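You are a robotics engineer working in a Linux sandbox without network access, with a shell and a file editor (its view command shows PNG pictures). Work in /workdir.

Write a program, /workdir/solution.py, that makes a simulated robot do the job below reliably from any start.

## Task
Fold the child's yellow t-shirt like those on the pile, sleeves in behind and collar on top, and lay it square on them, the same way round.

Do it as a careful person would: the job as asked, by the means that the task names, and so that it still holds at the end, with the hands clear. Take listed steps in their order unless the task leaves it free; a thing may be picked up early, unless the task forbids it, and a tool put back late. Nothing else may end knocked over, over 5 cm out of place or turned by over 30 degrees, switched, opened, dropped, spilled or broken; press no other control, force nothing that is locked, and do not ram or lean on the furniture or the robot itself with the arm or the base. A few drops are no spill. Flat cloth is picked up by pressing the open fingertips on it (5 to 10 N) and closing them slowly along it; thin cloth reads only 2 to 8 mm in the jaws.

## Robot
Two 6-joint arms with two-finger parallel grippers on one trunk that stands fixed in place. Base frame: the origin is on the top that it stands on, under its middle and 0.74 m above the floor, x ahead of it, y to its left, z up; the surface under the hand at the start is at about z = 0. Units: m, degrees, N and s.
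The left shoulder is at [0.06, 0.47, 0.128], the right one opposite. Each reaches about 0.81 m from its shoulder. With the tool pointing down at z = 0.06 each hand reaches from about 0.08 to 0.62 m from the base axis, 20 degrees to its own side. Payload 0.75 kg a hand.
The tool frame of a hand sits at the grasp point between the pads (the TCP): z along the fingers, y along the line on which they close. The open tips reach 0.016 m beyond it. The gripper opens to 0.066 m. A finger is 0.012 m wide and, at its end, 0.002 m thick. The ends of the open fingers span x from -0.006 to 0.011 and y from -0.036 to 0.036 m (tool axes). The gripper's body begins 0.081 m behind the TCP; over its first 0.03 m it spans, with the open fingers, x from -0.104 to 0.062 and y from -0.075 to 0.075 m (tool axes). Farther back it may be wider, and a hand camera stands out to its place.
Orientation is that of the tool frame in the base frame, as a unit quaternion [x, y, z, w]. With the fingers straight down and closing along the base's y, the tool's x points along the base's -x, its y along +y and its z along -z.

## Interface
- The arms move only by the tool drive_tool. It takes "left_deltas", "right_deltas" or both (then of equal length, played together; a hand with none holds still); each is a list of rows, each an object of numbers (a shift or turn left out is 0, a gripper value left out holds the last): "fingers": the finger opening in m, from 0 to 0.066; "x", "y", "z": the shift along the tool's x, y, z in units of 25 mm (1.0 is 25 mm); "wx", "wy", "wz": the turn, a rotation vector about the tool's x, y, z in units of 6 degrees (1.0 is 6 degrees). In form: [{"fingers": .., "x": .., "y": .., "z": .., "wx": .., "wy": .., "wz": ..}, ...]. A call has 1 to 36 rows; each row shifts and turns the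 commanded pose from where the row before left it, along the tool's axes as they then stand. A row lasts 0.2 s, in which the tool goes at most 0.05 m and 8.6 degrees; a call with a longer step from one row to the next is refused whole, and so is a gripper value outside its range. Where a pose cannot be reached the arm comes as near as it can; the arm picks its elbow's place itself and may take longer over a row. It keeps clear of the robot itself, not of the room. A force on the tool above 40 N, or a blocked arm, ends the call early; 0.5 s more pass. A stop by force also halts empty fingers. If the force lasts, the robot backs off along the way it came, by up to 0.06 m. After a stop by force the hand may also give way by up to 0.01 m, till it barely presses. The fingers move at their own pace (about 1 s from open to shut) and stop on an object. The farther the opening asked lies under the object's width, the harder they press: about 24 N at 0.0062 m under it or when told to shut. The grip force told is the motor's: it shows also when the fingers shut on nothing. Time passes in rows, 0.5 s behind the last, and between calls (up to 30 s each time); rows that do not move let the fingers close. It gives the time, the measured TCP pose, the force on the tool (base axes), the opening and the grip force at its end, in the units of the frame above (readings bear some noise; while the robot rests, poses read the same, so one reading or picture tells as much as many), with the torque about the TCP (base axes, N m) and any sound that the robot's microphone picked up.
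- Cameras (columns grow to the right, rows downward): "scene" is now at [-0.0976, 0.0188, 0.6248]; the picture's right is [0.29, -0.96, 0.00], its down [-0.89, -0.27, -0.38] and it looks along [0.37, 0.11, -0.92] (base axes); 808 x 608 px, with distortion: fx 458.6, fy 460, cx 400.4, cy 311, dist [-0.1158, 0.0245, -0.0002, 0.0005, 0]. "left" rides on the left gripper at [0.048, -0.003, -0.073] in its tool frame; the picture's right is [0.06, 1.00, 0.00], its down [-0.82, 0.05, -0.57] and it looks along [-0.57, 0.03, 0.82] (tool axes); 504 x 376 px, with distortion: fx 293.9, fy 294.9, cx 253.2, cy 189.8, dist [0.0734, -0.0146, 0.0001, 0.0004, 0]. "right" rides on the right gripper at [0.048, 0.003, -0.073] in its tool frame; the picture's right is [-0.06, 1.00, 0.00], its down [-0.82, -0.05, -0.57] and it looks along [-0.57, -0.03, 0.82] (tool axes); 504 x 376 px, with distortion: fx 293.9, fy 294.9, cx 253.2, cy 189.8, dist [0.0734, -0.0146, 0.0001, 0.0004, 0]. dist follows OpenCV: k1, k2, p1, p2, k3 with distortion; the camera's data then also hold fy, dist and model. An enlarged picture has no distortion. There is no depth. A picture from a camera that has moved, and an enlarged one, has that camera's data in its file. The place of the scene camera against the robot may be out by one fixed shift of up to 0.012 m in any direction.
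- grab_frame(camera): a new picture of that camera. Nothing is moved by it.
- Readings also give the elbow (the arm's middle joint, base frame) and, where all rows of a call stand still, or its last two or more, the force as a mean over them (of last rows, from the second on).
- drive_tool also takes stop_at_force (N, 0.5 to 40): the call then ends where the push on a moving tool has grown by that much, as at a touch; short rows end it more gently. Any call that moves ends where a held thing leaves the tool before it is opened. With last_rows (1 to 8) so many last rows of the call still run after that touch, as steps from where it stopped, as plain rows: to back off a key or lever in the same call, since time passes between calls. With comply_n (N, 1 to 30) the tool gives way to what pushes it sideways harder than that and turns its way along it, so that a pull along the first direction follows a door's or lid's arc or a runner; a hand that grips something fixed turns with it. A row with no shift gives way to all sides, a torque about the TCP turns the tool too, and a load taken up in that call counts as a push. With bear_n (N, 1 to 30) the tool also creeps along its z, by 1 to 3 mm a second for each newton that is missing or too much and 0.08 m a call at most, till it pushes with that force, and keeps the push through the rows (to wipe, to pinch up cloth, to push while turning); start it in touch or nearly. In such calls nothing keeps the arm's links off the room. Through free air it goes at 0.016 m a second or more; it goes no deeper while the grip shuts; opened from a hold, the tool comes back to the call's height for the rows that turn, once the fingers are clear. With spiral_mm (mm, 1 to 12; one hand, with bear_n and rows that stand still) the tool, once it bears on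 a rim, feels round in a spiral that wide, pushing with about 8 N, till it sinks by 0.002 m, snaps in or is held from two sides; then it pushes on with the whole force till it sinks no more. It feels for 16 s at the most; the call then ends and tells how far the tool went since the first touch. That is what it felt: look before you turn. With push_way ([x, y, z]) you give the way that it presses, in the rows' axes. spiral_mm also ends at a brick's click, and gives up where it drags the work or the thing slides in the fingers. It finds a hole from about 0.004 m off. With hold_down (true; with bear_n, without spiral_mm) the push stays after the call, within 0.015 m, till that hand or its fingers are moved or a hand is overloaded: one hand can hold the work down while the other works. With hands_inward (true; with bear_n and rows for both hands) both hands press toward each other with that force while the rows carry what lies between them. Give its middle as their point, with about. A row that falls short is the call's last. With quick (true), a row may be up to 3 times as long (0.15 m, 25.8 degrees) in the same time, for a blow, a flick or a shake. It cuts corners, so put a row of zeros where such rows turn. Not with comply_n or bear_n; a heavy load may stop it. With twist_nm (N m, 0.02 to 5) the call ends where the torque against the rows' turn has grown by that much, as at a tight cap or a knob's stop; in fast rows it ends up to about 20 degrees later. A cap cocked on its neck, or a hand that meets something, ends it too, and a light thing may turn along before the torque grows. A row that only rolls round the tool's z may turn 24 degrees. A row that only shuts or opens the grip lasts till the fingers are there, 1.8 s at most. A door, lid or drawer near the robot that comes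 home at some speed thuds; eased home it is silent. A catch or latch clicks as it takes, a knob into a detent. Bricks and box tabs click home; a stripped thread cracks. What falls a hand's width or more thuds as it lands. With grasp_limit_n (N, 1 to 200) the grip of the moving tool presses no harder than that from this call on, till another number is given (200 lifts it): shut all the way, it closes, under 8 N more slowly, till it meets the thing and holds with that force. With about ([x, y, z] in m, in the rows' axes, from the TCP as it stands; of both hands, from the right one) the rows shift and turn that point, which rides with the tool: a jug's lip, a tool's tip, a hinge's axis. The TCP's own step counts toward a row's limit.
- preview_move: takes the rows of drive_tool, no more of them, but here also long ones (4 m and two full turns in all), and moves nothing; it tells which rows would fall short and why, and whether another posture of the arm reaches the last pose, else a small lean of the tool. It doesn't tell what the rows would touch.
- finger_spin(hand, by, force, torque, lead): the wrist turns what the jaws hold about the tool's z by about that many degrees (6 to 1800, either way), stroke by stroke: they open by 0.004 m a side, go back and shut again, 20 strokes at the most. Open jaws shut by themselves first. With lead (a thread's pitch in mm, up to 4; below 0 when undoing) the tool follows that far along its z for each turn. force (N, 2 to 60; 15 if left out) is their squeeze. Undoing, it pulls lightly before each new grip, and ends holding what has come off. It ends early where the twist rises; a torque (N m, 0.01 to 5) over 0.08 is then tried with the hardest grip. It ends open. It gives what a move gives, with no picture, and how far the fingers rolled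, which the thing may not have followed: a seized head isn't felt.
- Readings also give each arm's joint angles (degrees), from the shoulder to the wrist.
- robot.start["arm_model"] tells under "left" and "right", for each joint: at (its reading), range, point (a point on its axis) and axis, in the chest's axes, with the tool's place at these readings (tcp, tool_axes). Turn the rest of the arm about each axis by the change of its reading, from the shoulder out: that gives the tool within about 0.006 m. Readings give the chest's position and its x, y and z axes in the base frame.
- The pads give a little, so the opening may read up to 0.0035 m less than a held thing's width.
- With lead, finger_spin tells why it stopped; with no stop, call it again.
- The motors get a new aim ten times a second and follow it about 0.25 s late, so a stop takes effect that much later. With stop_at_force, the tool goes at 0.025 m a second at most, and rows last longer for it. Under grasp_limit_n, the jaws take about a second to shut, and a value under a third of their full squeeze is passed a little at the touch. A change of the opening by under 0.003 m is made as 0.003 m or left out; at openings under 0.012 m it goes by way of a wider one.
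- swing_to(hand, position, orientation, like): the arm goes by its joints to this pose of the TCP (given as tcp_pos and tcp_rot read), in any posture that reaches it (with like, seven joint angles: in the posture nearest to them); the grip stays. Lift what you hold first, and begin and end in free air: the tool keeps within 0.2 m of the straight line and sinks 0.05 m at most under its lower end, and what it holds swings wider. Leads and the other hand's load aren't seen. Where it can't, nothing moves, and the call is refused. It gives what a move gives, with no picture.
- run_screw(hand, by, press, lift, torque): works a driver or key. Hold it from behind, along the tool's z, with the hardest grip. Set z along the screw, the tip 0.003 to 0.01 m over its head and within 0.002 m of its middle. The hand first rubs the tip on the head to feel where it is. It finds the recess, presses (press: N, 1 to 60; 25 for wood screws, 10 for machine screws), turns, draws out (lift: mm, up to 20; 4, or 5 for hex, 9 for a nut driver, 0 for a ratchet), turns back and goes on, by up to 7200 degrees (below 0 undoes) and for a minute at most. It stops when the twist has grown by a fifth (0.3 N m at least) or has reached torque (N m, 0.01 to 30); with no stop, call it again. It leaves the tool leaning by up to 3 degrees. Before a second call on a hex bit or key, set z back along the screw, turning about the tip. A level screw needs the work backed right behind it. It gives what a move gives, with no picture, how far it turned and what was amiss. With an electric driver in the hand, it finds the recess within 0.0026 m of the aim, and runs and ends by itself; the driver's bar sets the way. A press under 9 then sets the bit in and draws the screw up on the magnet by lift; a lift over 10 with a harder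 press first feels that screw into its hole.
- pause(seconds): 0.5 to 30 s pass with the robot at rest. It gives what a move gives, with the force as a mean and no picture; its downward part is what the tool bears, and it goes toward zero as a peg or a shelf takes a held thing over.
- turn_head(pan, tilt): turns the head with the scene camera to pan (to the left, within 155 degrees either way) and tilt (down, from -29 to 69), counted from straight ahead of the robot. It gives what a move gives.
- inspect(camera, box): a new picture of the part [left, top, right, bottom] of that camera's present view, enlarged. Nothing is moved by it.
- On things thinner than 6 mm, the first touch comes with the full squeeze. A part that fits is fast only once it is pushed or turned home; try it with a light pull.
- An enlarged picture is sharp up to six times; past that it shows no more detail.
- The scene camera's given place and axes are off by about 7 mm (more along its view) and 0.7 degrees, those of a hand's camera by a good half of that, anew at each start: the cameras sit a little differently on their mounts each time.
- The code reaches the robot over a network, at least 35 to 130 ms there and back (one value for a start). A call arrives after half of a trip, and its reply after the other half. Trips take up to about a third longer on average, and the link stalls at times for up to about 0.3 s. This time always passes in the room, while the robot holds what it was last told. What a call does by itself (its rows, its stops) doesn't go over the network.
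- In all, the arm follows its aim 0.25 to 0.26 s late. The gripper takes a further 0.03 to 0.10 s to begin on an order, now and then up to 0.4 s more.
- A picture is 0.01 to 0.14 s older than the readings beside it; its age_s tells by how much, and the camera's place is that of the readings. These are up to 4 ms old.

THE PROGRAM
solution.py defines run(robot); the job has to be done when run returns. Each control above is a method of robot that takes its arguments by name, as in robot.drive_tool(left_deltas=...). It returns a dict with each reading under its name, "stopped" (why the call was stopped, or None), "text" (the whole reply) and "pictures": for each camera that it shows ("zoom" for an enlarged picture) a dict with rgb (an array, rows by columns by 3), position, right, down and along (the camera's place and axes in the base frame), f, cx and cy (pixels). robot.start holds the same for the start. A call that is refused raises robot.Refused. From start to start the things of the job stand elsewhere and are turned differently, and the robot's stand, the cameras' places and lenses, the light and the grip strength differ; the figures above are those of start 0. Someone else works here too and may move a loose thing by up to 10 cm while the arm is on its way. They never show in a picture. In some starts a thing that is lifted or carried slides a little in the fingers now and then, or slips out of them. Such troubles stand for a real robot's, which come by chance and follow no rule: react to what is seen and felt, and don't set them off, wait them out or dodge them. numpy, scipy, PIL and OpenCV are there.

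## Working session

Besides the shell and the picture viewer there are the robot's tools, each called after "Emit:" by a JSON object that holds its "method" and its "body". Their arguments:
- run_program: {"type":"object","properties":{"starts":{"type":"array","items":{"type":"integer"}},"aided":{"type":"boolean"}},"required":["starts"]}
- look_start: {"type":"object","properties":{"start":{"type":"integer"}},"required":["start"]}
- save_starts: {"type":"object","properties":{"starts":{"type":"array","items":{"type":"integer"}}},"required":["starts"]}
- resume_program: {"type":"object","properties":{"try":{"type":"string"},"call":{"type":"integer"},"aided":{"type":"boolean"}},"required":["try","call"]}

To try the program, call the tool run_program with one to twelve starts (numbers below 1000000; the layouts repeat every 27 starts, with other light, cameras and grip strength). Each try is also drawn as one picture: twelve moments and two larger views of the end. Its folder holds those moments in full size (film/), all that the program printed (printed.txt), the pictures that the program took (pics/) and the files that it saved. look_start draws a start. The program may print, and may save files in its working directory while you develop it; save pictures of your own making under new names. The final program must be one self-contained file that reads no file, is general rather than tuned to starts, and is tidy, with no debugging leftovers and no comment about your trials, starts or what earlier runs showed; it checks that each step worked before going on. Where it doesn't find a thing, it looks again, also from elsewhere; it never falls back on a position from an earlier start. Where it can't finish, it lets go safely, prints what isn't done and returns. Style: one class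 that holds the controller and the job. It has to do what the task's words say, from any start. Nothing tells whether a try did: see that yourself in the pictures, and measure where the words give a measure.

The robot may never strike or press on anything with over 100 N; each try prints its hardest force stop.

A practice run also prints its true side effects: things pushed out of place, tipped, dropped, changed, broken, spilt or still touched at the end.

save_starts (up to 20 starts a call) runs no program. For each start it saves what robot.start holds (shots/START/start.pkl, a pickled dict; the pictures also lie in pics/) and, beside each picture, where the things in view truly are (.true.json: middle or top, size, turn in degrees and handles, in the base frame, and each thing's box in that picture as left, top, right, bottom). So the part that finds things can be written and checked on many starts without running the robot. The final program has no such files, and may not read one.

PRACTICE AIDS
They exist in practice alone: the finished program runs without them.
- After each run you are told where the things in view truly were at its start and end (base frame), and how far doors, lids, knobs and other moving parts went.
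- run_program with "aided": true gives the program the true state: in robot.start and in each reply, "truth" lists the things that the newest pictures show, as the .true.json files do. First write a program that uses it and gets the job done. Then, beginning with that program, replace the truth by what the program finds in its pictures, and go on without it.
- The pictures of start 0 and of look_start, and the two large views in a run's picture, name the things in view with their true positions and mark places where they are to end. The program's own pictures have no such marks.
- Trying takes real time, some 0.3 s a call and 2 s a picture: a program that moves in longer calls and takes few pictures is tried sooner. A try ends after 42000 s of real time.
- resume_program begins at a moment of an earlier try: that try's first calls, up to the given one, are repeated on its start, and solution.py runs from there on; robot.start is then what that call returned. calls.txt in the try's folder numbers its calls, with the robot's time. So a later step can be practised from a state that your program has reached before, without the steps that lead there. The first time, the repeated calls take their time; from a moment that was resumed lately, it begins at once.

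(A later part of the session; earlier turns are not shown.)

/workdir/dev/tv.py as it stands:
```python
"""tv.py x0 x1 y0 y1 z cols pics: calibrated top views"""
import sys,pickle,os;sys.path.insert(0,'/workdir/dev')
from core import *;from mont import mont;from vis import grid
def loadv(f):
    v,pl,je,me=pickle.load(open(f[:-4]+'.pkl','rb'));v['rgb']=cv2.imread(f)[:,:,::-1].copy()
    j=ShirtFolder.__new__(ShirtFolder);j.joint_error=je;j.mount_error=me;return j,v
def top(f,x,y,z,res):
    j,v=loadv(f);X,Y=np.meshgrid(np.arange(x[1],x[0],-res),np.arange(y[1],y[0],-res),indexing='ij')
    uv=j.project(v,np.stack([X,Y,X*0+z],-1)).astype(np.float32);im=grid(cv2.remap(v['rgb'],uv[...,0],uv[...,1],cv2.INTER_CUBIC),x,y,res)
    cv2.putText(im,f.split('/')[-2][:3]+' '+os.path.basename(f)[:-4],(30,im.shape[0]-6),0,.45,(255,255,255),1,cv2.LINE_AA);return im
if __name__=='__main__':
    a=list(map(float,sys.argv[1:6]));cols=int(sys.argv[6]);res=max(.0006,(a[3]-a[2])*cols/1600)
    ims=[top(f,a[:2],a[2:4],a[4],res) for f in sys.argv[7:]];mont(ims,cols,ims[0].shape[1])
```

```bash
cd /workdir/dev; cat harness.py h1.py mk.py rep.py
```

```text
import time as _t, pickle as _p, base64 as _b, zlib as _z, sys as _s, traceback as _tb
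_LOG=open("log.txt","w");_T0=_t.time();_print=print
def fmt(x):
    if isinstance(x,np.ndarray): return str((x*1e3).round().astype(int))
    if isinstance(x,(float,np.floating)): return f"{x:.4f}"
    if isinstance(x,dict) and 'mask' in x: return ' '.join(f"{k}={fmt(x[k])}" for k in('length','width','jut','collar','end','top') if k in x)+f" ang={bearing(x['along']):.1f}"
    return str(x)
def log(*a): _LOG.write(" ".join(map(fmt,a))+"\n");_LOG.flush()
def print(*a):
    _print(*a);log("PRINT",*a)
def caller(skip):
    f=_s._getframe(2)
    while f.f_code.co_name in skip or f.f_code.co_name.startswith('<'): f=f.f_back
    return f.f_code.co_name
class Count:
    def __init__(s,r): s._r=r;s.start=r.start;s.n=0;s.Refused=r.Refused;s.last_truth=None
    def __getattr__(s,k):
        f=getattr(s._r,k)
        def g(**a):
            s.n+=1;o=f(**a)
            if o.get('truth') and a.get('camera')=='scene': s.last_truth=o['truth']
            return o
        return g
class Dev(ShirtFolder):
    def __init__(s,robot):
        r=Count(robot);s.npic=0
        if STATE:
            s.__dict__.update(_p.loads(_z.decompress(_b.b64decode(STATE))));r.n=s.ncall;s.robot=r
        else: super().__init__(r)
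    def checkpoint(s,name):
        s.ncall=s.robot.n;d={k:v for k,v in s.__dict__.items() if k!='robot' and not k.isupper()}
        d['state']={k:v for k,v in s.state.items() if k not in('pictures','truth')}
        d['overview']=dict(s.overview,rgb=s.overview['rgb']*0)
        _p.dump(d,open(f'ck_{name}.pkl','wb'));log('== CHECKPOINT',name,'call',s.ncall)
    def drive(s,rows):
        n=caller(('move','follow','shift','drive'))
        try: return super().drive(rows)
        finally:
            o=s.state
            for l in o['text'].split('\n'):
                if not l.startswith(('left_','right_','time_s','chest','head','left joints','right joints','truth')): log('   >>',l[:200])
            if n not in('calibrate','park','evaluate') or o['stopped']:
              for h in rows:
                p,R=s.pose(h)
                log(f"#{s.robot.n} {n[:9]} {h[0]} t{o['time_s']:.0f} r{_t.time()-_T0:.0f}",p,'e',p-s.goal[h][0],'F',o[h+'_ft_force'],'op',str(round(o[h+'_opening']*1e3,1)),o['stopped'] or '')
    def picture(s,camera,box=None):
        n=caller(('close_up','picture','look','measure_folded'))
        v=super().picture(camera,box);s.npic+=1;name=f"p{s.npic:02d}_{n}_{'z' if box else camera[0]}"
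        cv2.imwrite(name+'.png',v['rgb'][:,:,::-1])
        _p.dump((dict(v,rgb=None),s.place(v),s.joint_error,s.mount_error),open(name+'.pkl','wb'))
        if n!='calibrate': log('   pic',name)
        return v
    def truth(s,tag,every=False):
        for t in s.robot.last_truth or []:
            if every or 'yellow' in t['name']: log('TRUTH',tag,{k:v for k,v in t.items() if k not in('box','own_corners')})
    def measure_folded(s,z):
        r=super().measure_folded(z);P=GRID[r['mask']];u=(P-r['collar'])@r['along'];v=(P-r['collar'])@r['across']
        st=np.linspace(.03,r['length']-.015,7)
        log('FOLDED',r,'L',np.array([v[abs(u-t)<.003].max() for t in st]),'R',np.array([v[abs(u-t)<.003].min() for t in st]));s.truth('f');return r
    def find_pile(s,v,top):
        r=super().find_pile(v,top);log('PILE',r,r['centre']);return r
    def fit_errors(s,*a):
        r=super().fit_errors(*a);log('MISFIT',r);return r
    def back_out(s):
        log('BACKOUT',_tb.format_exc().strip().split('\n')[-1],[f.name for f in _tb.extract_tb(_s.exc_info()[2])]);super().back_out()
    def evaluate(s):
        """views for a visual hull of the result"""
        c,top,ya=s.pile['centre'],s.pile['top'],bearing(s.pile['along']);A=s.pile['along']
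        s.close_up(GRID[s.pile['mask']]+top*UP,.05);s.picture('scene');s.truth('end',True)
        for p,R in((c+[.02,-.005,.27],fingers_down(0,24,180)),(c+[0,-.2,.13],fingers_down(90,20,90))):
            s.move({'left':(s.goal['left'][0]*LEVEL+.25*UP,None,None)})
            s.move({'left':(p*LEVEL+.27*UP,R,OPEN)},.04);s.move({'left':(p,None,None)},.04);s.picture('left')
        s.move({'left':(s.goal['left'][0]*LEVEL+.25*UP,None,None)});s.park(['left'])

IDS={0: [0.3505, 0.227, 0.2043], 1: [0.3116, 0.1671, 0.2459], 2: [0.3802, 0.1716, 0.2042], 3: [0.3231, 0.1426, 0.2387], 4: [0.3681, 0.1966, 0.2048], 5: [0.3598, 0.2119, 0.2049], 6: [0.374, 0.1851, 0.204], 7: [0.2988, 0.1912, 0.3017], 8: [0.3039, 0.1818, 0.2776], 9: [0.3137, 0.1624, 0.242], 10: [0.3176, 0.1556, 0.2488], 11: [0.3122, 0.1655, 0.232], 12: [0.384, 0.1638, 0.2039], 13: [0.3086, 0.1739, 0.2809]}
def which(robot): return min(IDS,key=lambda k:np.linalg.norm(np.array(IDS[k])-robot.start['left_tcp_pos']))
class X(Dev):
    def fold_side(s,side):
        s.checkpoint('open' if side>0 else 'one');super().fold_side(side)
    def fold_in_half(s):
        s.checkpoint('two');super().fold_in_half()
    def stack(s):
        s.checkpoint('half');super().stack();s.checkpoint('laid');s.evaluate()
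V={0:dict(),1:dict(T1=30,OFF=0),2:dict(SCOOP_OPEN=.06),3:dict(WIDER=-.002),4:dict(SCOOP_TILT=40,SCOOP_OPEN=.055),5:dict(STROKE=.019),6:dict(),7:dict(T1=55,OFF=25,END_Z=.012),8:dict(SCOOP_OPEN=.066),9:dict(T1=40,OFF=15,WIDER=.005),10:dict(SCOOP_OPEN=.04),11:dict(HEM_SHORT=.066)}
def run(robot):
    s=X(robot);v=V[which(robot)];log(v);s.__dict__.update(v);s.run()
"""mk.py experiment.py [run checkpoint]"""
import sys,base64,zlib,pickle
d='/workdir/dev/';st='None'
if len(sys.argv)>2:
    b=open(f'/workdir/runs/{sys.argv[2]}/ck_{sys.argv[3]}.pkl','rb').read();st=repr(base64.b64encode(zlib.compress(b)).decode())
    print('resume',sys.argv[2],'call',pickle.loads(b)['ncall'])
core=open(d+'core.py').read().split('\n\ndef run(robot)')[0]
src=core+f'\nSTATE={st}\n'+open(d+'harness.py').read()+open(d+sys.argv[1]).read()
compile(src,'s','exec');open('/workdir/solution.py','w').write(src)
"""rep.py run what: montage over all starts of a run"""
import sys,glob,re,ast,json
from tv import *
run,what=sys.argv[1:3];D=sorted(glob.glob(f'/workdir/runs/{run}_start*'),key=lambda d:int(d.split('start')[-1]))
def pick(d,pat,i):
    f=sorted(glob.glob(f'{d}/p*_{pat}.png'),key=lambda f:int(os.path.basename(f)[1:].split('_')[0]));return f[i] if f and -len(f)<=i<len(f) else None
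def label(im,d,t=''): cv2.putText(im,d.split('start')[-1]+' '+t,(4,16),0,.55,(255,255,255),1,cv2.LINE_AA);return im
def truth(d,tag):
    return [ast.literal_eval(l.split(' ',2)[2]) for l in open(d+'/log.txt') if l.startswith('TRUTH '+tag)]
def inpile(d,f,z,res=.0008,n=330):
    T=[t for t in truth(d,'end') if 'pink' in t['name']][0];j,v=loadv(f);A=heading(T['yaw']-90);B=np.cross(UP,A);c=np.array(T['centre'])*LEVEL
    g=(n/2-np.arange(n))*res;P=c+g[:,None,None]*A+g[None,:,None]*B+z*UP;uv=j.project(v,P).astype(np.float32)
    im=cv2.remap(np.ascontiguousarray(v['rgb'][:,:,::-1]),uv[...,0],uv[...,1],cv2.INTER_CUBIC)
    for m,col in((0,(255,0,0)),(.025,(0,0,255))): cv2.rectangle(im,(int(n/2-(.0815+m)/res),int(n/2-(.089+m)/res)),(int(n/2+(.0815+m)/res),int(n/2+(.089+m)/res)),col)
    return im
ims=[]
for d in D:
    if what=='strip': f=pick(d,'fold_in_half_z',0);im=f and top(f,(.04,.45),(-.12,.16),.008,.00105)
    if what=='pack': f=pick(d,'stack_z',0);im=f and top(f,(.06,.33),(-.12,.15),.015,.001)
    if what=='end': f=pick(d,'evaluate_z',int(sys.argv[3]) if sys.argv[3:] else 0);im=f and cv2.resize(cv2.imread(f),(400,300),interpolation=cv2.INTER_AREA)
    if what=='over': f=pick(d,'evaluate_l',int(sys.argv[3]) if sys.argv[3:] else 0);im=f and inpile(d,f,.057)
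    if what=='pic': f=pick(d,sys.argv[3],int(sys.argv[4]));im=f and cv2.resize(cv2.imread(f),(400,300),interpolation=cv2.INTER_AREA)
    if what=='sum':
        L=open(d+'/log.txt').read();print(d.split('start')[-1],L.split('\n')[0][:70],'| grips',' '.join(re.findall(r' shut .* op ([\d.]+)',L)),'| top',[int(t['top_z']*1e3) for t in truth(d,'') if 'top_z' in t],'|',[(int(float(a)*1e3),int(float(b)*1e3),c) for a,b,c in re.findall(r'FOLDED length=(\S+) width=(\S+).* ang=(\S+)',L)[:2]],'| short',L.count('>>'),re.findall('BACKOUT (.*)',L),[p for p in re.findall('PRINT (.*)',L) if not p.startswith('The shirt lies')])
        E=truth(d,'end')
        if E:
            T=[t for t in E if 'pink' in t['name']][0];Y=[t for t in E if 'yellow' in t['name']][0];A=heading(T['yaw']-90);M=np.array([A,np.cross(UP,A)]);f=lambda p:((np.array(p)-T['centre'])@M.T*1e3).round().astype(int).tolist()
            print('     centre',f(Y['centre']),'corners',f(Y['corners']),'neck',f(Y['neck']),Y['lies_open'])
        continue
    if f: ims.append(label(np.ascontiguousarray(im),d))
if ims: mont(ims,4 if what in('end','pic') else 6 if what!='over' else 4,ims[0].shape[1],f'/workdir/m_{what}.png')
```

```bash
cd /workdir/dev; python3 rep.py 016 sum; python3 rep.py 016 over; python3 rep.py 016 end; python3 rep.py 016 strip; python3 rep.py 016 pack
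```

```text
0 {} | grips 3.5 3.4 8.4 4.3 5.0 | top [25, 49, 49, 77] | [(350, 154, '1.4'), (180, 152, '2.6')] | short 0 [] []
     centre [12, 15] corners [[-74, 85], [-69, -58], [86, -54], [81, 89]] neck [-75, 20] 0.27
1 {'T1': 30, 'OFF': 0} | grips 1.3 3.8 5.1 4.2 6.7 | top [28, 40, 40, 85] | [(352, 151, '1.7'), (182, 152, '5.3')] | short 0 [] []
     centre [15, 13] corners [[-64, -50], [83, -51], [71, 91], [-97, 47]] neck [-75, 21] 0.24
2 {'SCOOP_OPEN': 0.06} | grips 3.2 3.4 4.8 4.6 5.9 | top [24, 35, 35, 77] | [(349, 161, '0.4'), (174, 162, '-0.2')] | short 3 [] []
     centre [16, 7] corners [[-58, 85], [-68, -66], [71, -70], [86, 82]] neck [-72, 1] 0.28
3 {'WIDER': -0.002} | grips 3.2 2.6 3.8 4.8 6.4 | top [23, 40, 40, 81] | [(348, 152, '0.7'), (179, 151, '2.2')] | short 0 [] []
     centre [9, -1] corners [[-83, 52], [-68, -75], [74, -64], [76, 75]] neck [-82, -9] 0.26
4 {'SCOOP_TILT': 40, 'SCOOP_OPEN': 0.055} | grips 3.4 3.4 7.7 4.0 6.5 | top [22, 33, 33, 70] | [(351, 157, '2.3'), (187, 165, '5.0')] | short 5 ["RuntimeError: the pile keeps moving ['attempt', 'stack', 'stack', 'lay_packet', 'bring_over_pile']", "RuntimeError: the place is out of the arm's reach ['attempt', 'stack', 'stack', 'take_packet', 'touch_down', 'move', 'follow', 'require']"] ["Stopped: the place is out of the arm's reach. Not done: laying it square on the pile."]
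5 {'STROKE': 0.019} | grips 3.4 3.4 3.8 5.2 5.8 | top [24, 33, 33, 78] | [(351, 160, '1.2'), (184, 172, '4.2')] | short 0 [] []
     centre [1, 2] corners [[-90, 55], [-78, -68], [75, -64], [56, 73]] neck [-84, -10] 0.26
6 {} | grips 4.0 3.5 5.5 7.0 6.6 | top [23, 41, 41, 76] | [(349, 160, '1.1'), (176, 163, '-0.3')] | short 0 [] []
     centre [17, 4] corners [[-79, 54], [-61, -73], [83, -65], [79, 78]] neck [-74, -6] 0.27
7 {'T1': 55, 'OFF': 25, 'END_Z': 0.012} | grips 2.7 3.5 5.1 4.3 6.2 | top [23, 32, 32, 78] | [(350, 161, '0.4'), (177, 160, '2.8')] | short 2 [] []
     centre [17, 6] corners [[-74, 79], [-61, -68], [73, -66], [83, 81]] neck [-71, -2] 0.28
8 {'SCOOP_OPEN': 0.066} | grips 3.7 2.7 5.8 3.5 6.6 | top [24, 35, 35, 91] | [(351, 156, '1.7'), (179, 162, '7.3')] | short 0 [] []
     centre [7, 4] corners [[-67, -76], [73, -59], [65, 84], [-80, 66]] neck [-81, -9] 0.26
9 {'T1': 40, 'OFF': 15, 'WIDER': 0.005} | grips 2.6 3.6 6.0 5.8 6.8 | top [25, 36, 36, 78] | [(349, 164, '1.6'), (177, 162, '1.9')] | short 0 [] []
     centre [10, 6] corners [[-77, -58], [72, -71], [79, 86], [-77, 68]] neck [-77, 6] 0.28
10 {'SCOOP_OPEN': 0.04} | grips 3.6 4.0 6.1 3.2 7.9 | top [23, 31, 31, 79] | [(351, 159, '1.3'), (179, 165, '4.3')] | short 0 [] []
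     centre [13, 1] corners [[-81, -52], [85, -68], [75, 85], [-56, 75]] neck [-72, -17] 0.28
11 {'HEM_SHORT': 0.066} | grips 2.6 3.4 7.2 4.3 8.2 | top [25, 40, 40, 78] | [(346, 155, '-0.5'), (179, 154, '1.8')] | short 0 [] []
     centre [11, -2] corners [[-80, 57], [-65, -80], [78, -67], [75, 72]] neck [-74, -10] 0.27
```

View /workdir/m_over.png

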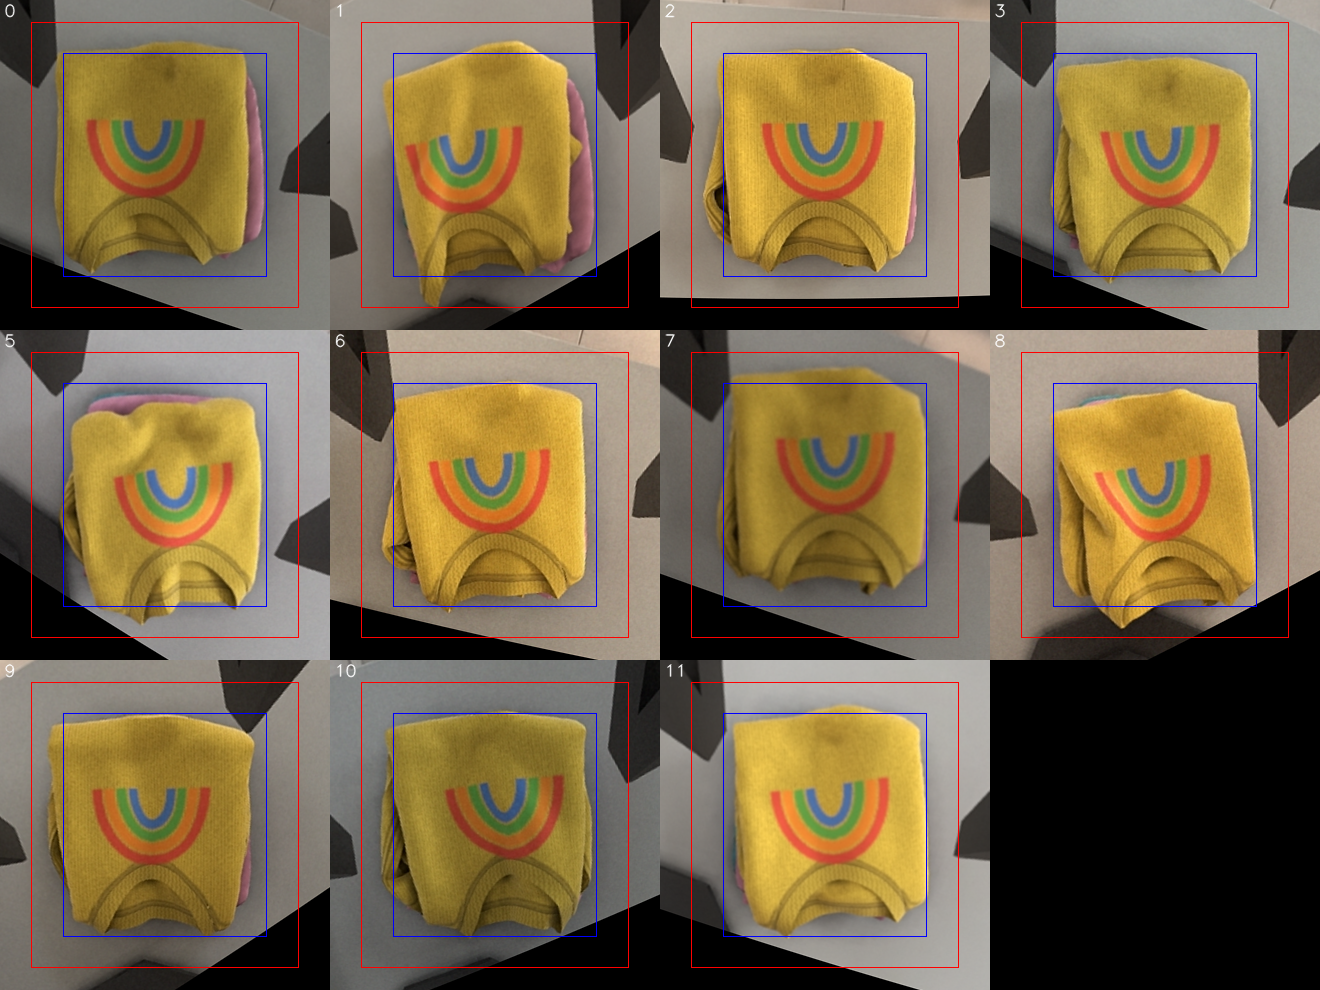

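View /workdir/m_end.png

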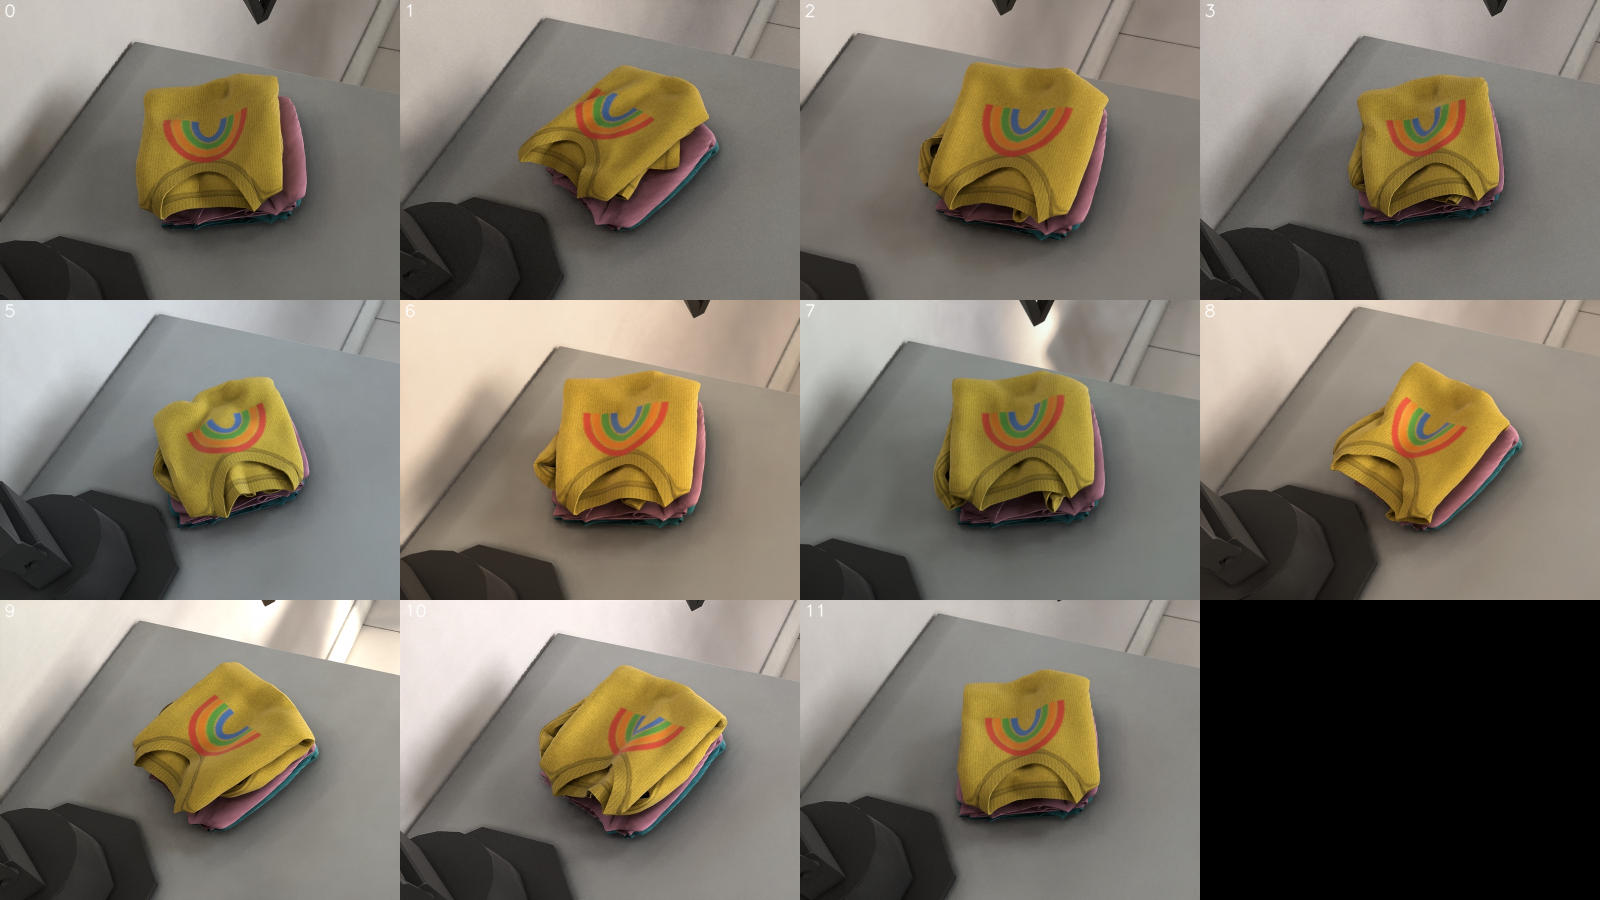

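View /workdir/m_strip.png

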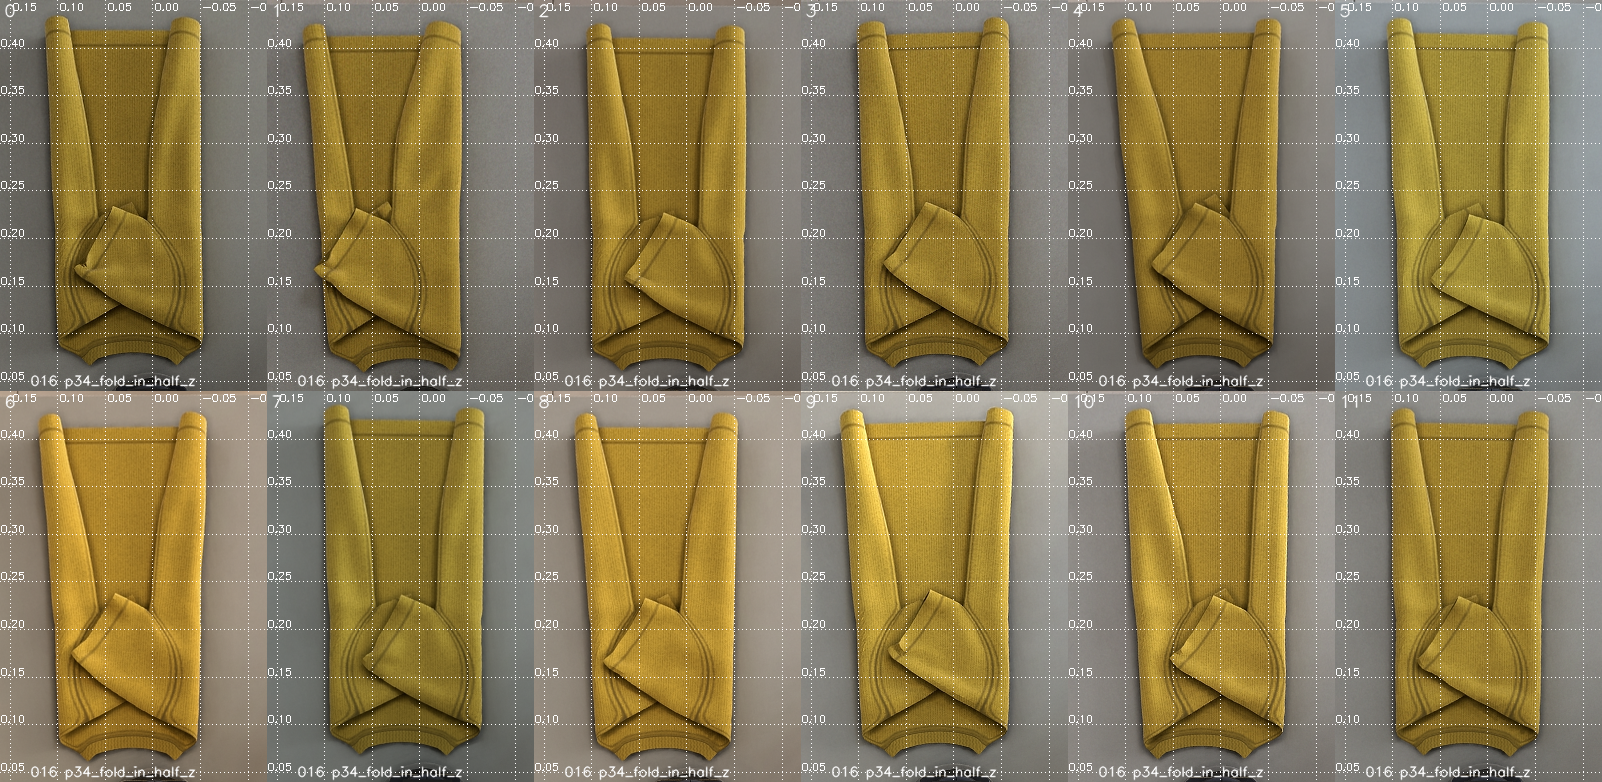

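```bash
cd /workdir/runs/016_start2; ls; ls film; grep -v calibr log.txt | sed -n '/CHECKPOINT half/,$p' | cut -c1-170; cd /workdir/dev; python3 rep.py 016 pic bring_over_pile_s 1; cat crop.py tv.py
```

```text
calls.txt
ck_half.pkl
ck_laid.pkl
ck_one.pkl
ck_open.pkl
ck_two.pkl
film
film.png
log.txt
p01_sight_s.pkl
p01_sight_s.png
p02_sight_z.pkl
p02_sight_z.png
p03_calibrate_z.pkl
p03_calibrate_z.png
p04_calibrate_l.pkl
p04_calibrate_l.png
p05_calibrate_l.pkl
p05_calibrate_l.png
p06_calibrate_l.pkl
p06_calibrate_l.png
p07_calibrate_l.pkl
p07_calibrate_l.png
p08_calibrate_l.pkl
p08_calibrate_l.png
p09_calibrate_l.pkl
p09_calibrate_l.png
p10_calibrate_l.pkl
p10_calibrate_l.png
p11_calibrate_r.pkl
p11_calibrate_r.png
p12_calibrate_r.pkl
p12_calibrate_r.png
p13_calibrate_r.pkl
p13_calibrate_r.png
p14_calibrate_r.pkl
p14_calibrate_r.png
p15_calibrate_r.pkl
p15_calibrate_r.png
p16_calibrate_r.pkl
p16_calibrate_r.png
p17_calibrate_r.pkl
p17_calibrate_r.png
p18_calibrate_s.pkl
p18_calibrate_s.png
p19_survey_s.pkl
p19_survey_s.png
p20_survey_z.pkl
p20_survey_z.png
p21_measure_pile_z.pkl
p21_measure_pile_z.png
p22_measure_pile_l.pkl
p22_measure_pile_l.png
p23_fold_side_s.pkl
p23_fold_side_s.png
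p24_fold_side_z.pkl
p24_fold_side_z.png
p25_touch_down_s.pkl
p25_touch_down_s.png
p26_fold_side_s.pkl
p26_fold_side_s.png
p27_fold_side_z.pkl
p27_fold_side_z.png
p28_fold_side_s.pkl
p28_fold_side_s.png
p29_fold_side_z.pkl
p29_fold_side_z.png
p30_touch_down_s.pkl
p30_touch_down_s.png
p31_fold_side_s.pkl
p31_fold_side_s.png
p32_fold_side_z.pkl
p32_fold_side_z.png
p33_fold_in_half_s.pkl
p33_fold_in_half_s.png
p34_fold_in_half_z.pkl
p34_fold_in_half_z.png
p35_touch_down_s.pkl
p35_touch_down_s.png
p36_fold_in_half_s.pkl
p36_fold_in_half_s.png
p37_fold_in_half_z.pkl
p37_fold_in_half_z.png
p38_stack_s.pkl
p38_stack_s.png
p39_stack_z.pkl
p39_stack_z.png
p40_touch_down_s.pkl
p40_touch_down_s.png
p41_bring_over_pile_s.pkl
p41_bring_over_pile_s.png
p42_bring_over_pile_z.pkl
p42_bring_over_pile_z.png
p43_bring_over_pile_s.pkl
p43_bring_over_pile_s.png
p44_lay_packet_z.pkl
p44_lay_packet_z.png
p45_lay_packet_z.pkl
p45_lay_packet_z.png
p46_evaluate_z.pkl
p46_evaluate_z.png
p47_evaluate_s.pkl
p47_evaluate_s.png
p48_evaluate_l.pkl
p48_evaluate_l.png
p49_evaluate_l.pkl
p49_evaluate_l.png
pics
printed.txt
solution.py
00_0s.png
01_20s.png
02_40s.png
03_55s.png
04_67s.png
05_82s.png
06_97s.png
07_111s.png
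08_127s.png
09_139s.png
10_155s.png
11_187s.png
== CHECKPOINT half call 97
   pic p38_stack_s
   pic p39_stack_z
FOLDED length=0.1741 width=0.1622 jut=0.0022 collar=[117  18   0] end=[291  18   0] ang=-0.2 L [83 83 81 81 80 80 81] R [-82 -82 -81 -81 -80 -79 -80]
TRUTH f {'name': 'yellow t-shirt', 'centre': [0.22, 0.016, 0.011], 'corners': [[0.125, 0.088, 0.026], [0.126, -0.064, 0.017], [0.293, -0.064, 0.009], [0.283, 0.097, 0.022
#100 touch_dow l t138 r1064 [271  16 107] e [ 2 -2  2] F [-9.7, 12.6, -2.5] op 59.6 
#101 touch_dow l t139 r1065 [269  16  56] e [ 0 -2  1] F [1.7, -1.2, 2.4] op 59.6 
   pic p40_touch_down_s
#103 touch_dow l t140 r1076 [269  17  14] e [ 0 -1  3] F [2.0, -1.7, 8.7] op 59.2 
#104 take_pack l t142 r1118 [266  16   4] e [ 3 -2  8] F [7.1, -6.1, 11.8] op 5.9 
#105 shut l t142 r1149 [266  16   4] e [ 3 -2  8] F [6.4, -7.1, 11.5] op 5.9 
#106 take_pack l t145 r1243 [173  17 216] e [ 0 -1 -4] F [4.4, -12.8, 3.7] op 5.7 
#107 bring_ove l t148 r1450 [248  70 225] e [-2  0 -4] F [1.4, -3.9, -1.3] op 5.7 
   pic p41_bring_over_pile_s
PILE length=0.1708 width=0.1536 jut=0.0041 collar=[227 304   0] end=[397 316   0] top=0.0340 ang=4.2 [312 310   0]
   pic p42_bring_over_pile_z
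PILE length=0.1707 width=0.1542 jut=0.0041 collar=[226 304   0] end=[396 315   0] top=0.0340 ang=3.6 [311 309   0]
#110 bring_ove l t153 r1672 [269 150 227] e [-1  0 -1] F [5.1, -7.3, 4.1] op 5.5 
#111 bring_ove l t155 r1753 [216 304 228] e [0 0 0] F [4.5, -3.5, 1.4] op 5.3 
   pic p43_bring_over_pile_s
#113 lay_packe l t158 r1906 [336 309  56] e [ 1 -2  2] F [-7.0, 1.4, 0.8] op 5.3 
   pic p44_lay_packet_z
#115 lay_packe l t160 r1967 [364 310  57] e [-1 -3  3] F [-9.0, 1.8, 0.5] op 5.3 
   pic p45_lay_packet_z
#117 lay_packe l t161 r2015 [381 311  56] e [-1 -3  2] F [-9.7, 1.7, 0.7] op 5.3 
#118 release l t162 r2032 [382 311  55] e [ 0 -3  1] F [-9.7, 1.8, 1.2] op 30.2 
#119 lay_packe l t164 r2046 [416 314  69] e [-1 -2  0] F [-5.1, 0.8, -1.2] op 30.2 
#120 lay_packe l t166 r2048 [415 317 167] e [-1  1 -2] F [7.3, -2.3, 0.9] op 30.2 
== CHECKPOINT laid call 121
   pic p46_evaluate_z
   pic p47_evaluate_s
TRUTH end {'name': 'yellow t-shirt', 'centre': [0.328, 0.313, 0.055], 'corners': [[0.25, 0.387, 0.053], [0.248, 0.236, 0.047], [0.387, 0.239, 0.057], [0.394, 0.391, 0.063
TRUTH end {'name': 'folded pink t-shirt', 'centre': [0.312, 0.305, 0.03], 'size': [0.163, 0.178, 0.02], 'yaw': 93.0, 'tilt': 0, 'foot_top_z': [0.02, 0.04]}
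TRUTH end {'name': 'folded teal t-shirt', 'centre': [0.313, 0.313, 0.01], 'size': [0.163, 0.178, 0.02], 'yaw': 91.0, 'tilt': 0, 'foot_top_z': [-0.002, 0.022]}
   pic p48_evaluate_l
   >> left hand out of reach, approached as far as the arm can: row 15 (row 15: joint 5 at its end (1 is at the shoulder); short by 0.011 m and 5.0 degrees)
   >> left hand out of reach, approached as far as the arm can: row 1 (row 1: joint 5 at its end (1 is at the shoulder); short by 0.009 m and 4.0 degrees)
   >> left hand out of reach, approached as far as the arm can: row 1 (row 1: joint 5 at its end (1 is at the shoulder); short by 0.009 m and 4.0 degrees)
   pic p49_evaluate_l
PRINT The shirt lies folded on the pile.
"""crop.py cols width x y z half pics: crops of scene pictures round a point"""
from tv import *
a=sys.argv;cols,w=int(a[1]),int(a[2]);P=np.array(list(map(float,a[3:6])));h=int(a[6]);ims=[]
for f in a[7:]:
    j,v=loadv(f);c=j.project(v,P);k=h*v['lens'][0,0]/459
    M=np.array([[w/2/k,0,w/2-c[0]*w/2/k],[0,w/2/k,w/2-c[1]*w/2/k]]);im=cv2.warpAffine(np.ascontiguousarray(v['rgb'][:,:,::-1]),M,(w,w),flags=cv2.INTER_CUBIC)
    cv2.putText(im,f.split('/')[-2][:3]+'_'+f.split('/')[-2][9:]+' '+os.path.basename(f)[:3],(4,14),0,.5,(255,255,255),1,cv2.LINE_AA);ims.append(im)
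mont(ims,cols,w)
"""tv.py x0 x1 y0 y1 z cols pics: calibrated top views"""
import sys,pickle,os;sys.path.insert(0,'/workdir/dev')
from core import *;from mont import mont;from vis import grid
def loadv(f):
    v,pl,je,me=pickle.load(open(f[:-4]+'.pkl','rb'));v['rgb']=cv2.imread(f)[:,:,::-1].copy()
    j=ShirtFolder.__new__(ShirtFolder);j.joint_error=je;j.mount_error=me;return j,v
def top(f,x,y,z,res):
    j,v=loadv(f);X,Y=np.meshgrid(np.arange(x[1],x[0],-res),np.arange(y[1],y[0],-res),indexing='ij')
    uv=j.project(v,np.stack([X,Y,X*0+z],-1)).astype(np.float32);im=grid(cv2.remap(v['rgb'],uv[...,0],uv[...,1],cv2.INTER_CUBIC),x,y,res)
    cv2.putText(im,f.split('/')[-2][:3]+' '+os.path.basename(f)[:-4],(30,im.shape[0]-6),0,.45,(255,255,255),1,cv2.LINE_AA);return im
if __name__=='__main__':
    a=list(map(float,sys.argv[1:6]));cols=int(sys.argv[6]);res=max(.0006,(a[3]-a[2])*cols/1600)
    ims=[top(f,a[:2],a[2:4],a[4],res) for f in sys.argv[7:]];mont(ims,cols,ims[0].shape[1])
```

View /workdir/m_pack.png

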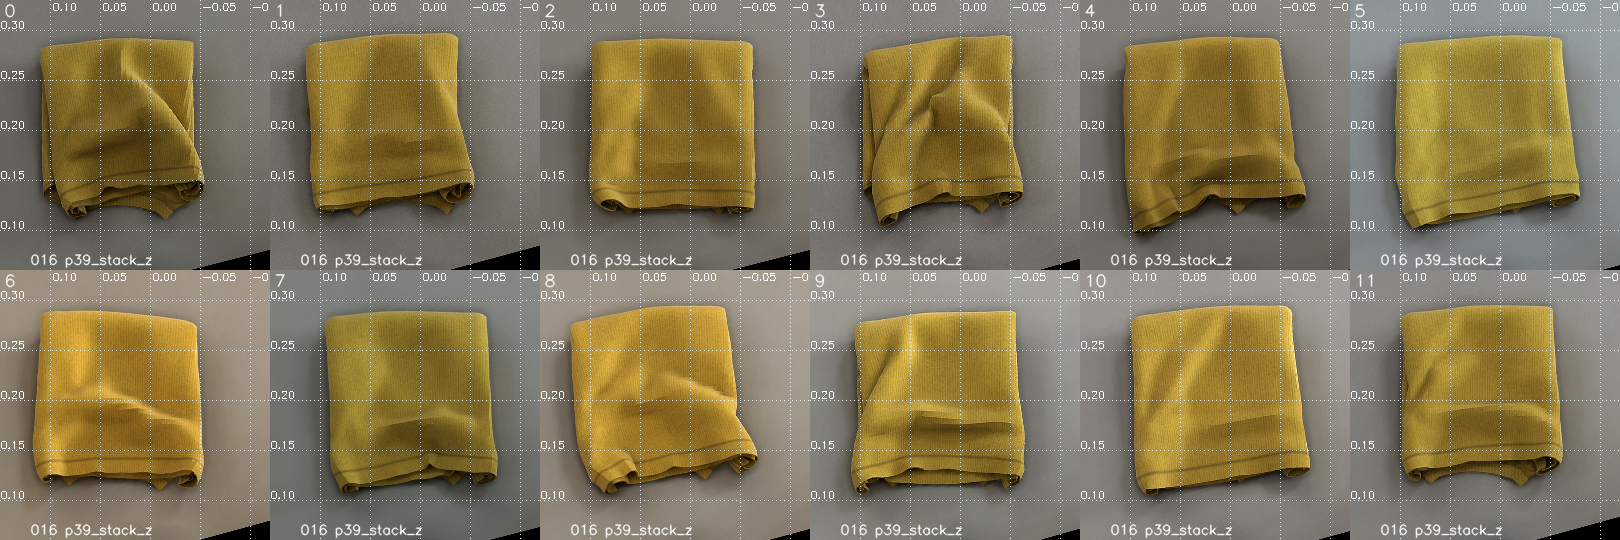

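```bash
cd /workdir/dev; python3 crop.py 6 266 0.25 0.07 0.14 110 $(for i in 0 11 9 2 6 10; do echo ../runs/016_start$i/p41_bring_over_pile_s.png; done); ls -t /workdir/*.png | head -1; cp $(ls -t /workdir/*.png | head -1) /tmp/a.png;  python3 crop.py 6 266 0.22 0.32 0.14 110 $(for i in 0 11 9 2 6 10; do echo ../runs/016_start$i/p43_bring_over_pile_s.png; done); cp $(ls -t /workdir/*.png | head -1) /tmp/b.png;  python3 crop.py 6 266 0.28 0.33 0.06 90 $(for i in 0 11 9 2 6 10; do echo ../runs/016_start$i/p44_lay_packet_z.png; done); cp $(ls -t /workdir/*.png | head -1) /tmp/c.png; python3 -c "
import cv2,numpy as np
cv2.imwrite('/workdir/c.png',np.vstack([cv2.imread(f'/tmp/{k}.png') for k in 'abc']))"
```

```text
/workdir/m.png
```

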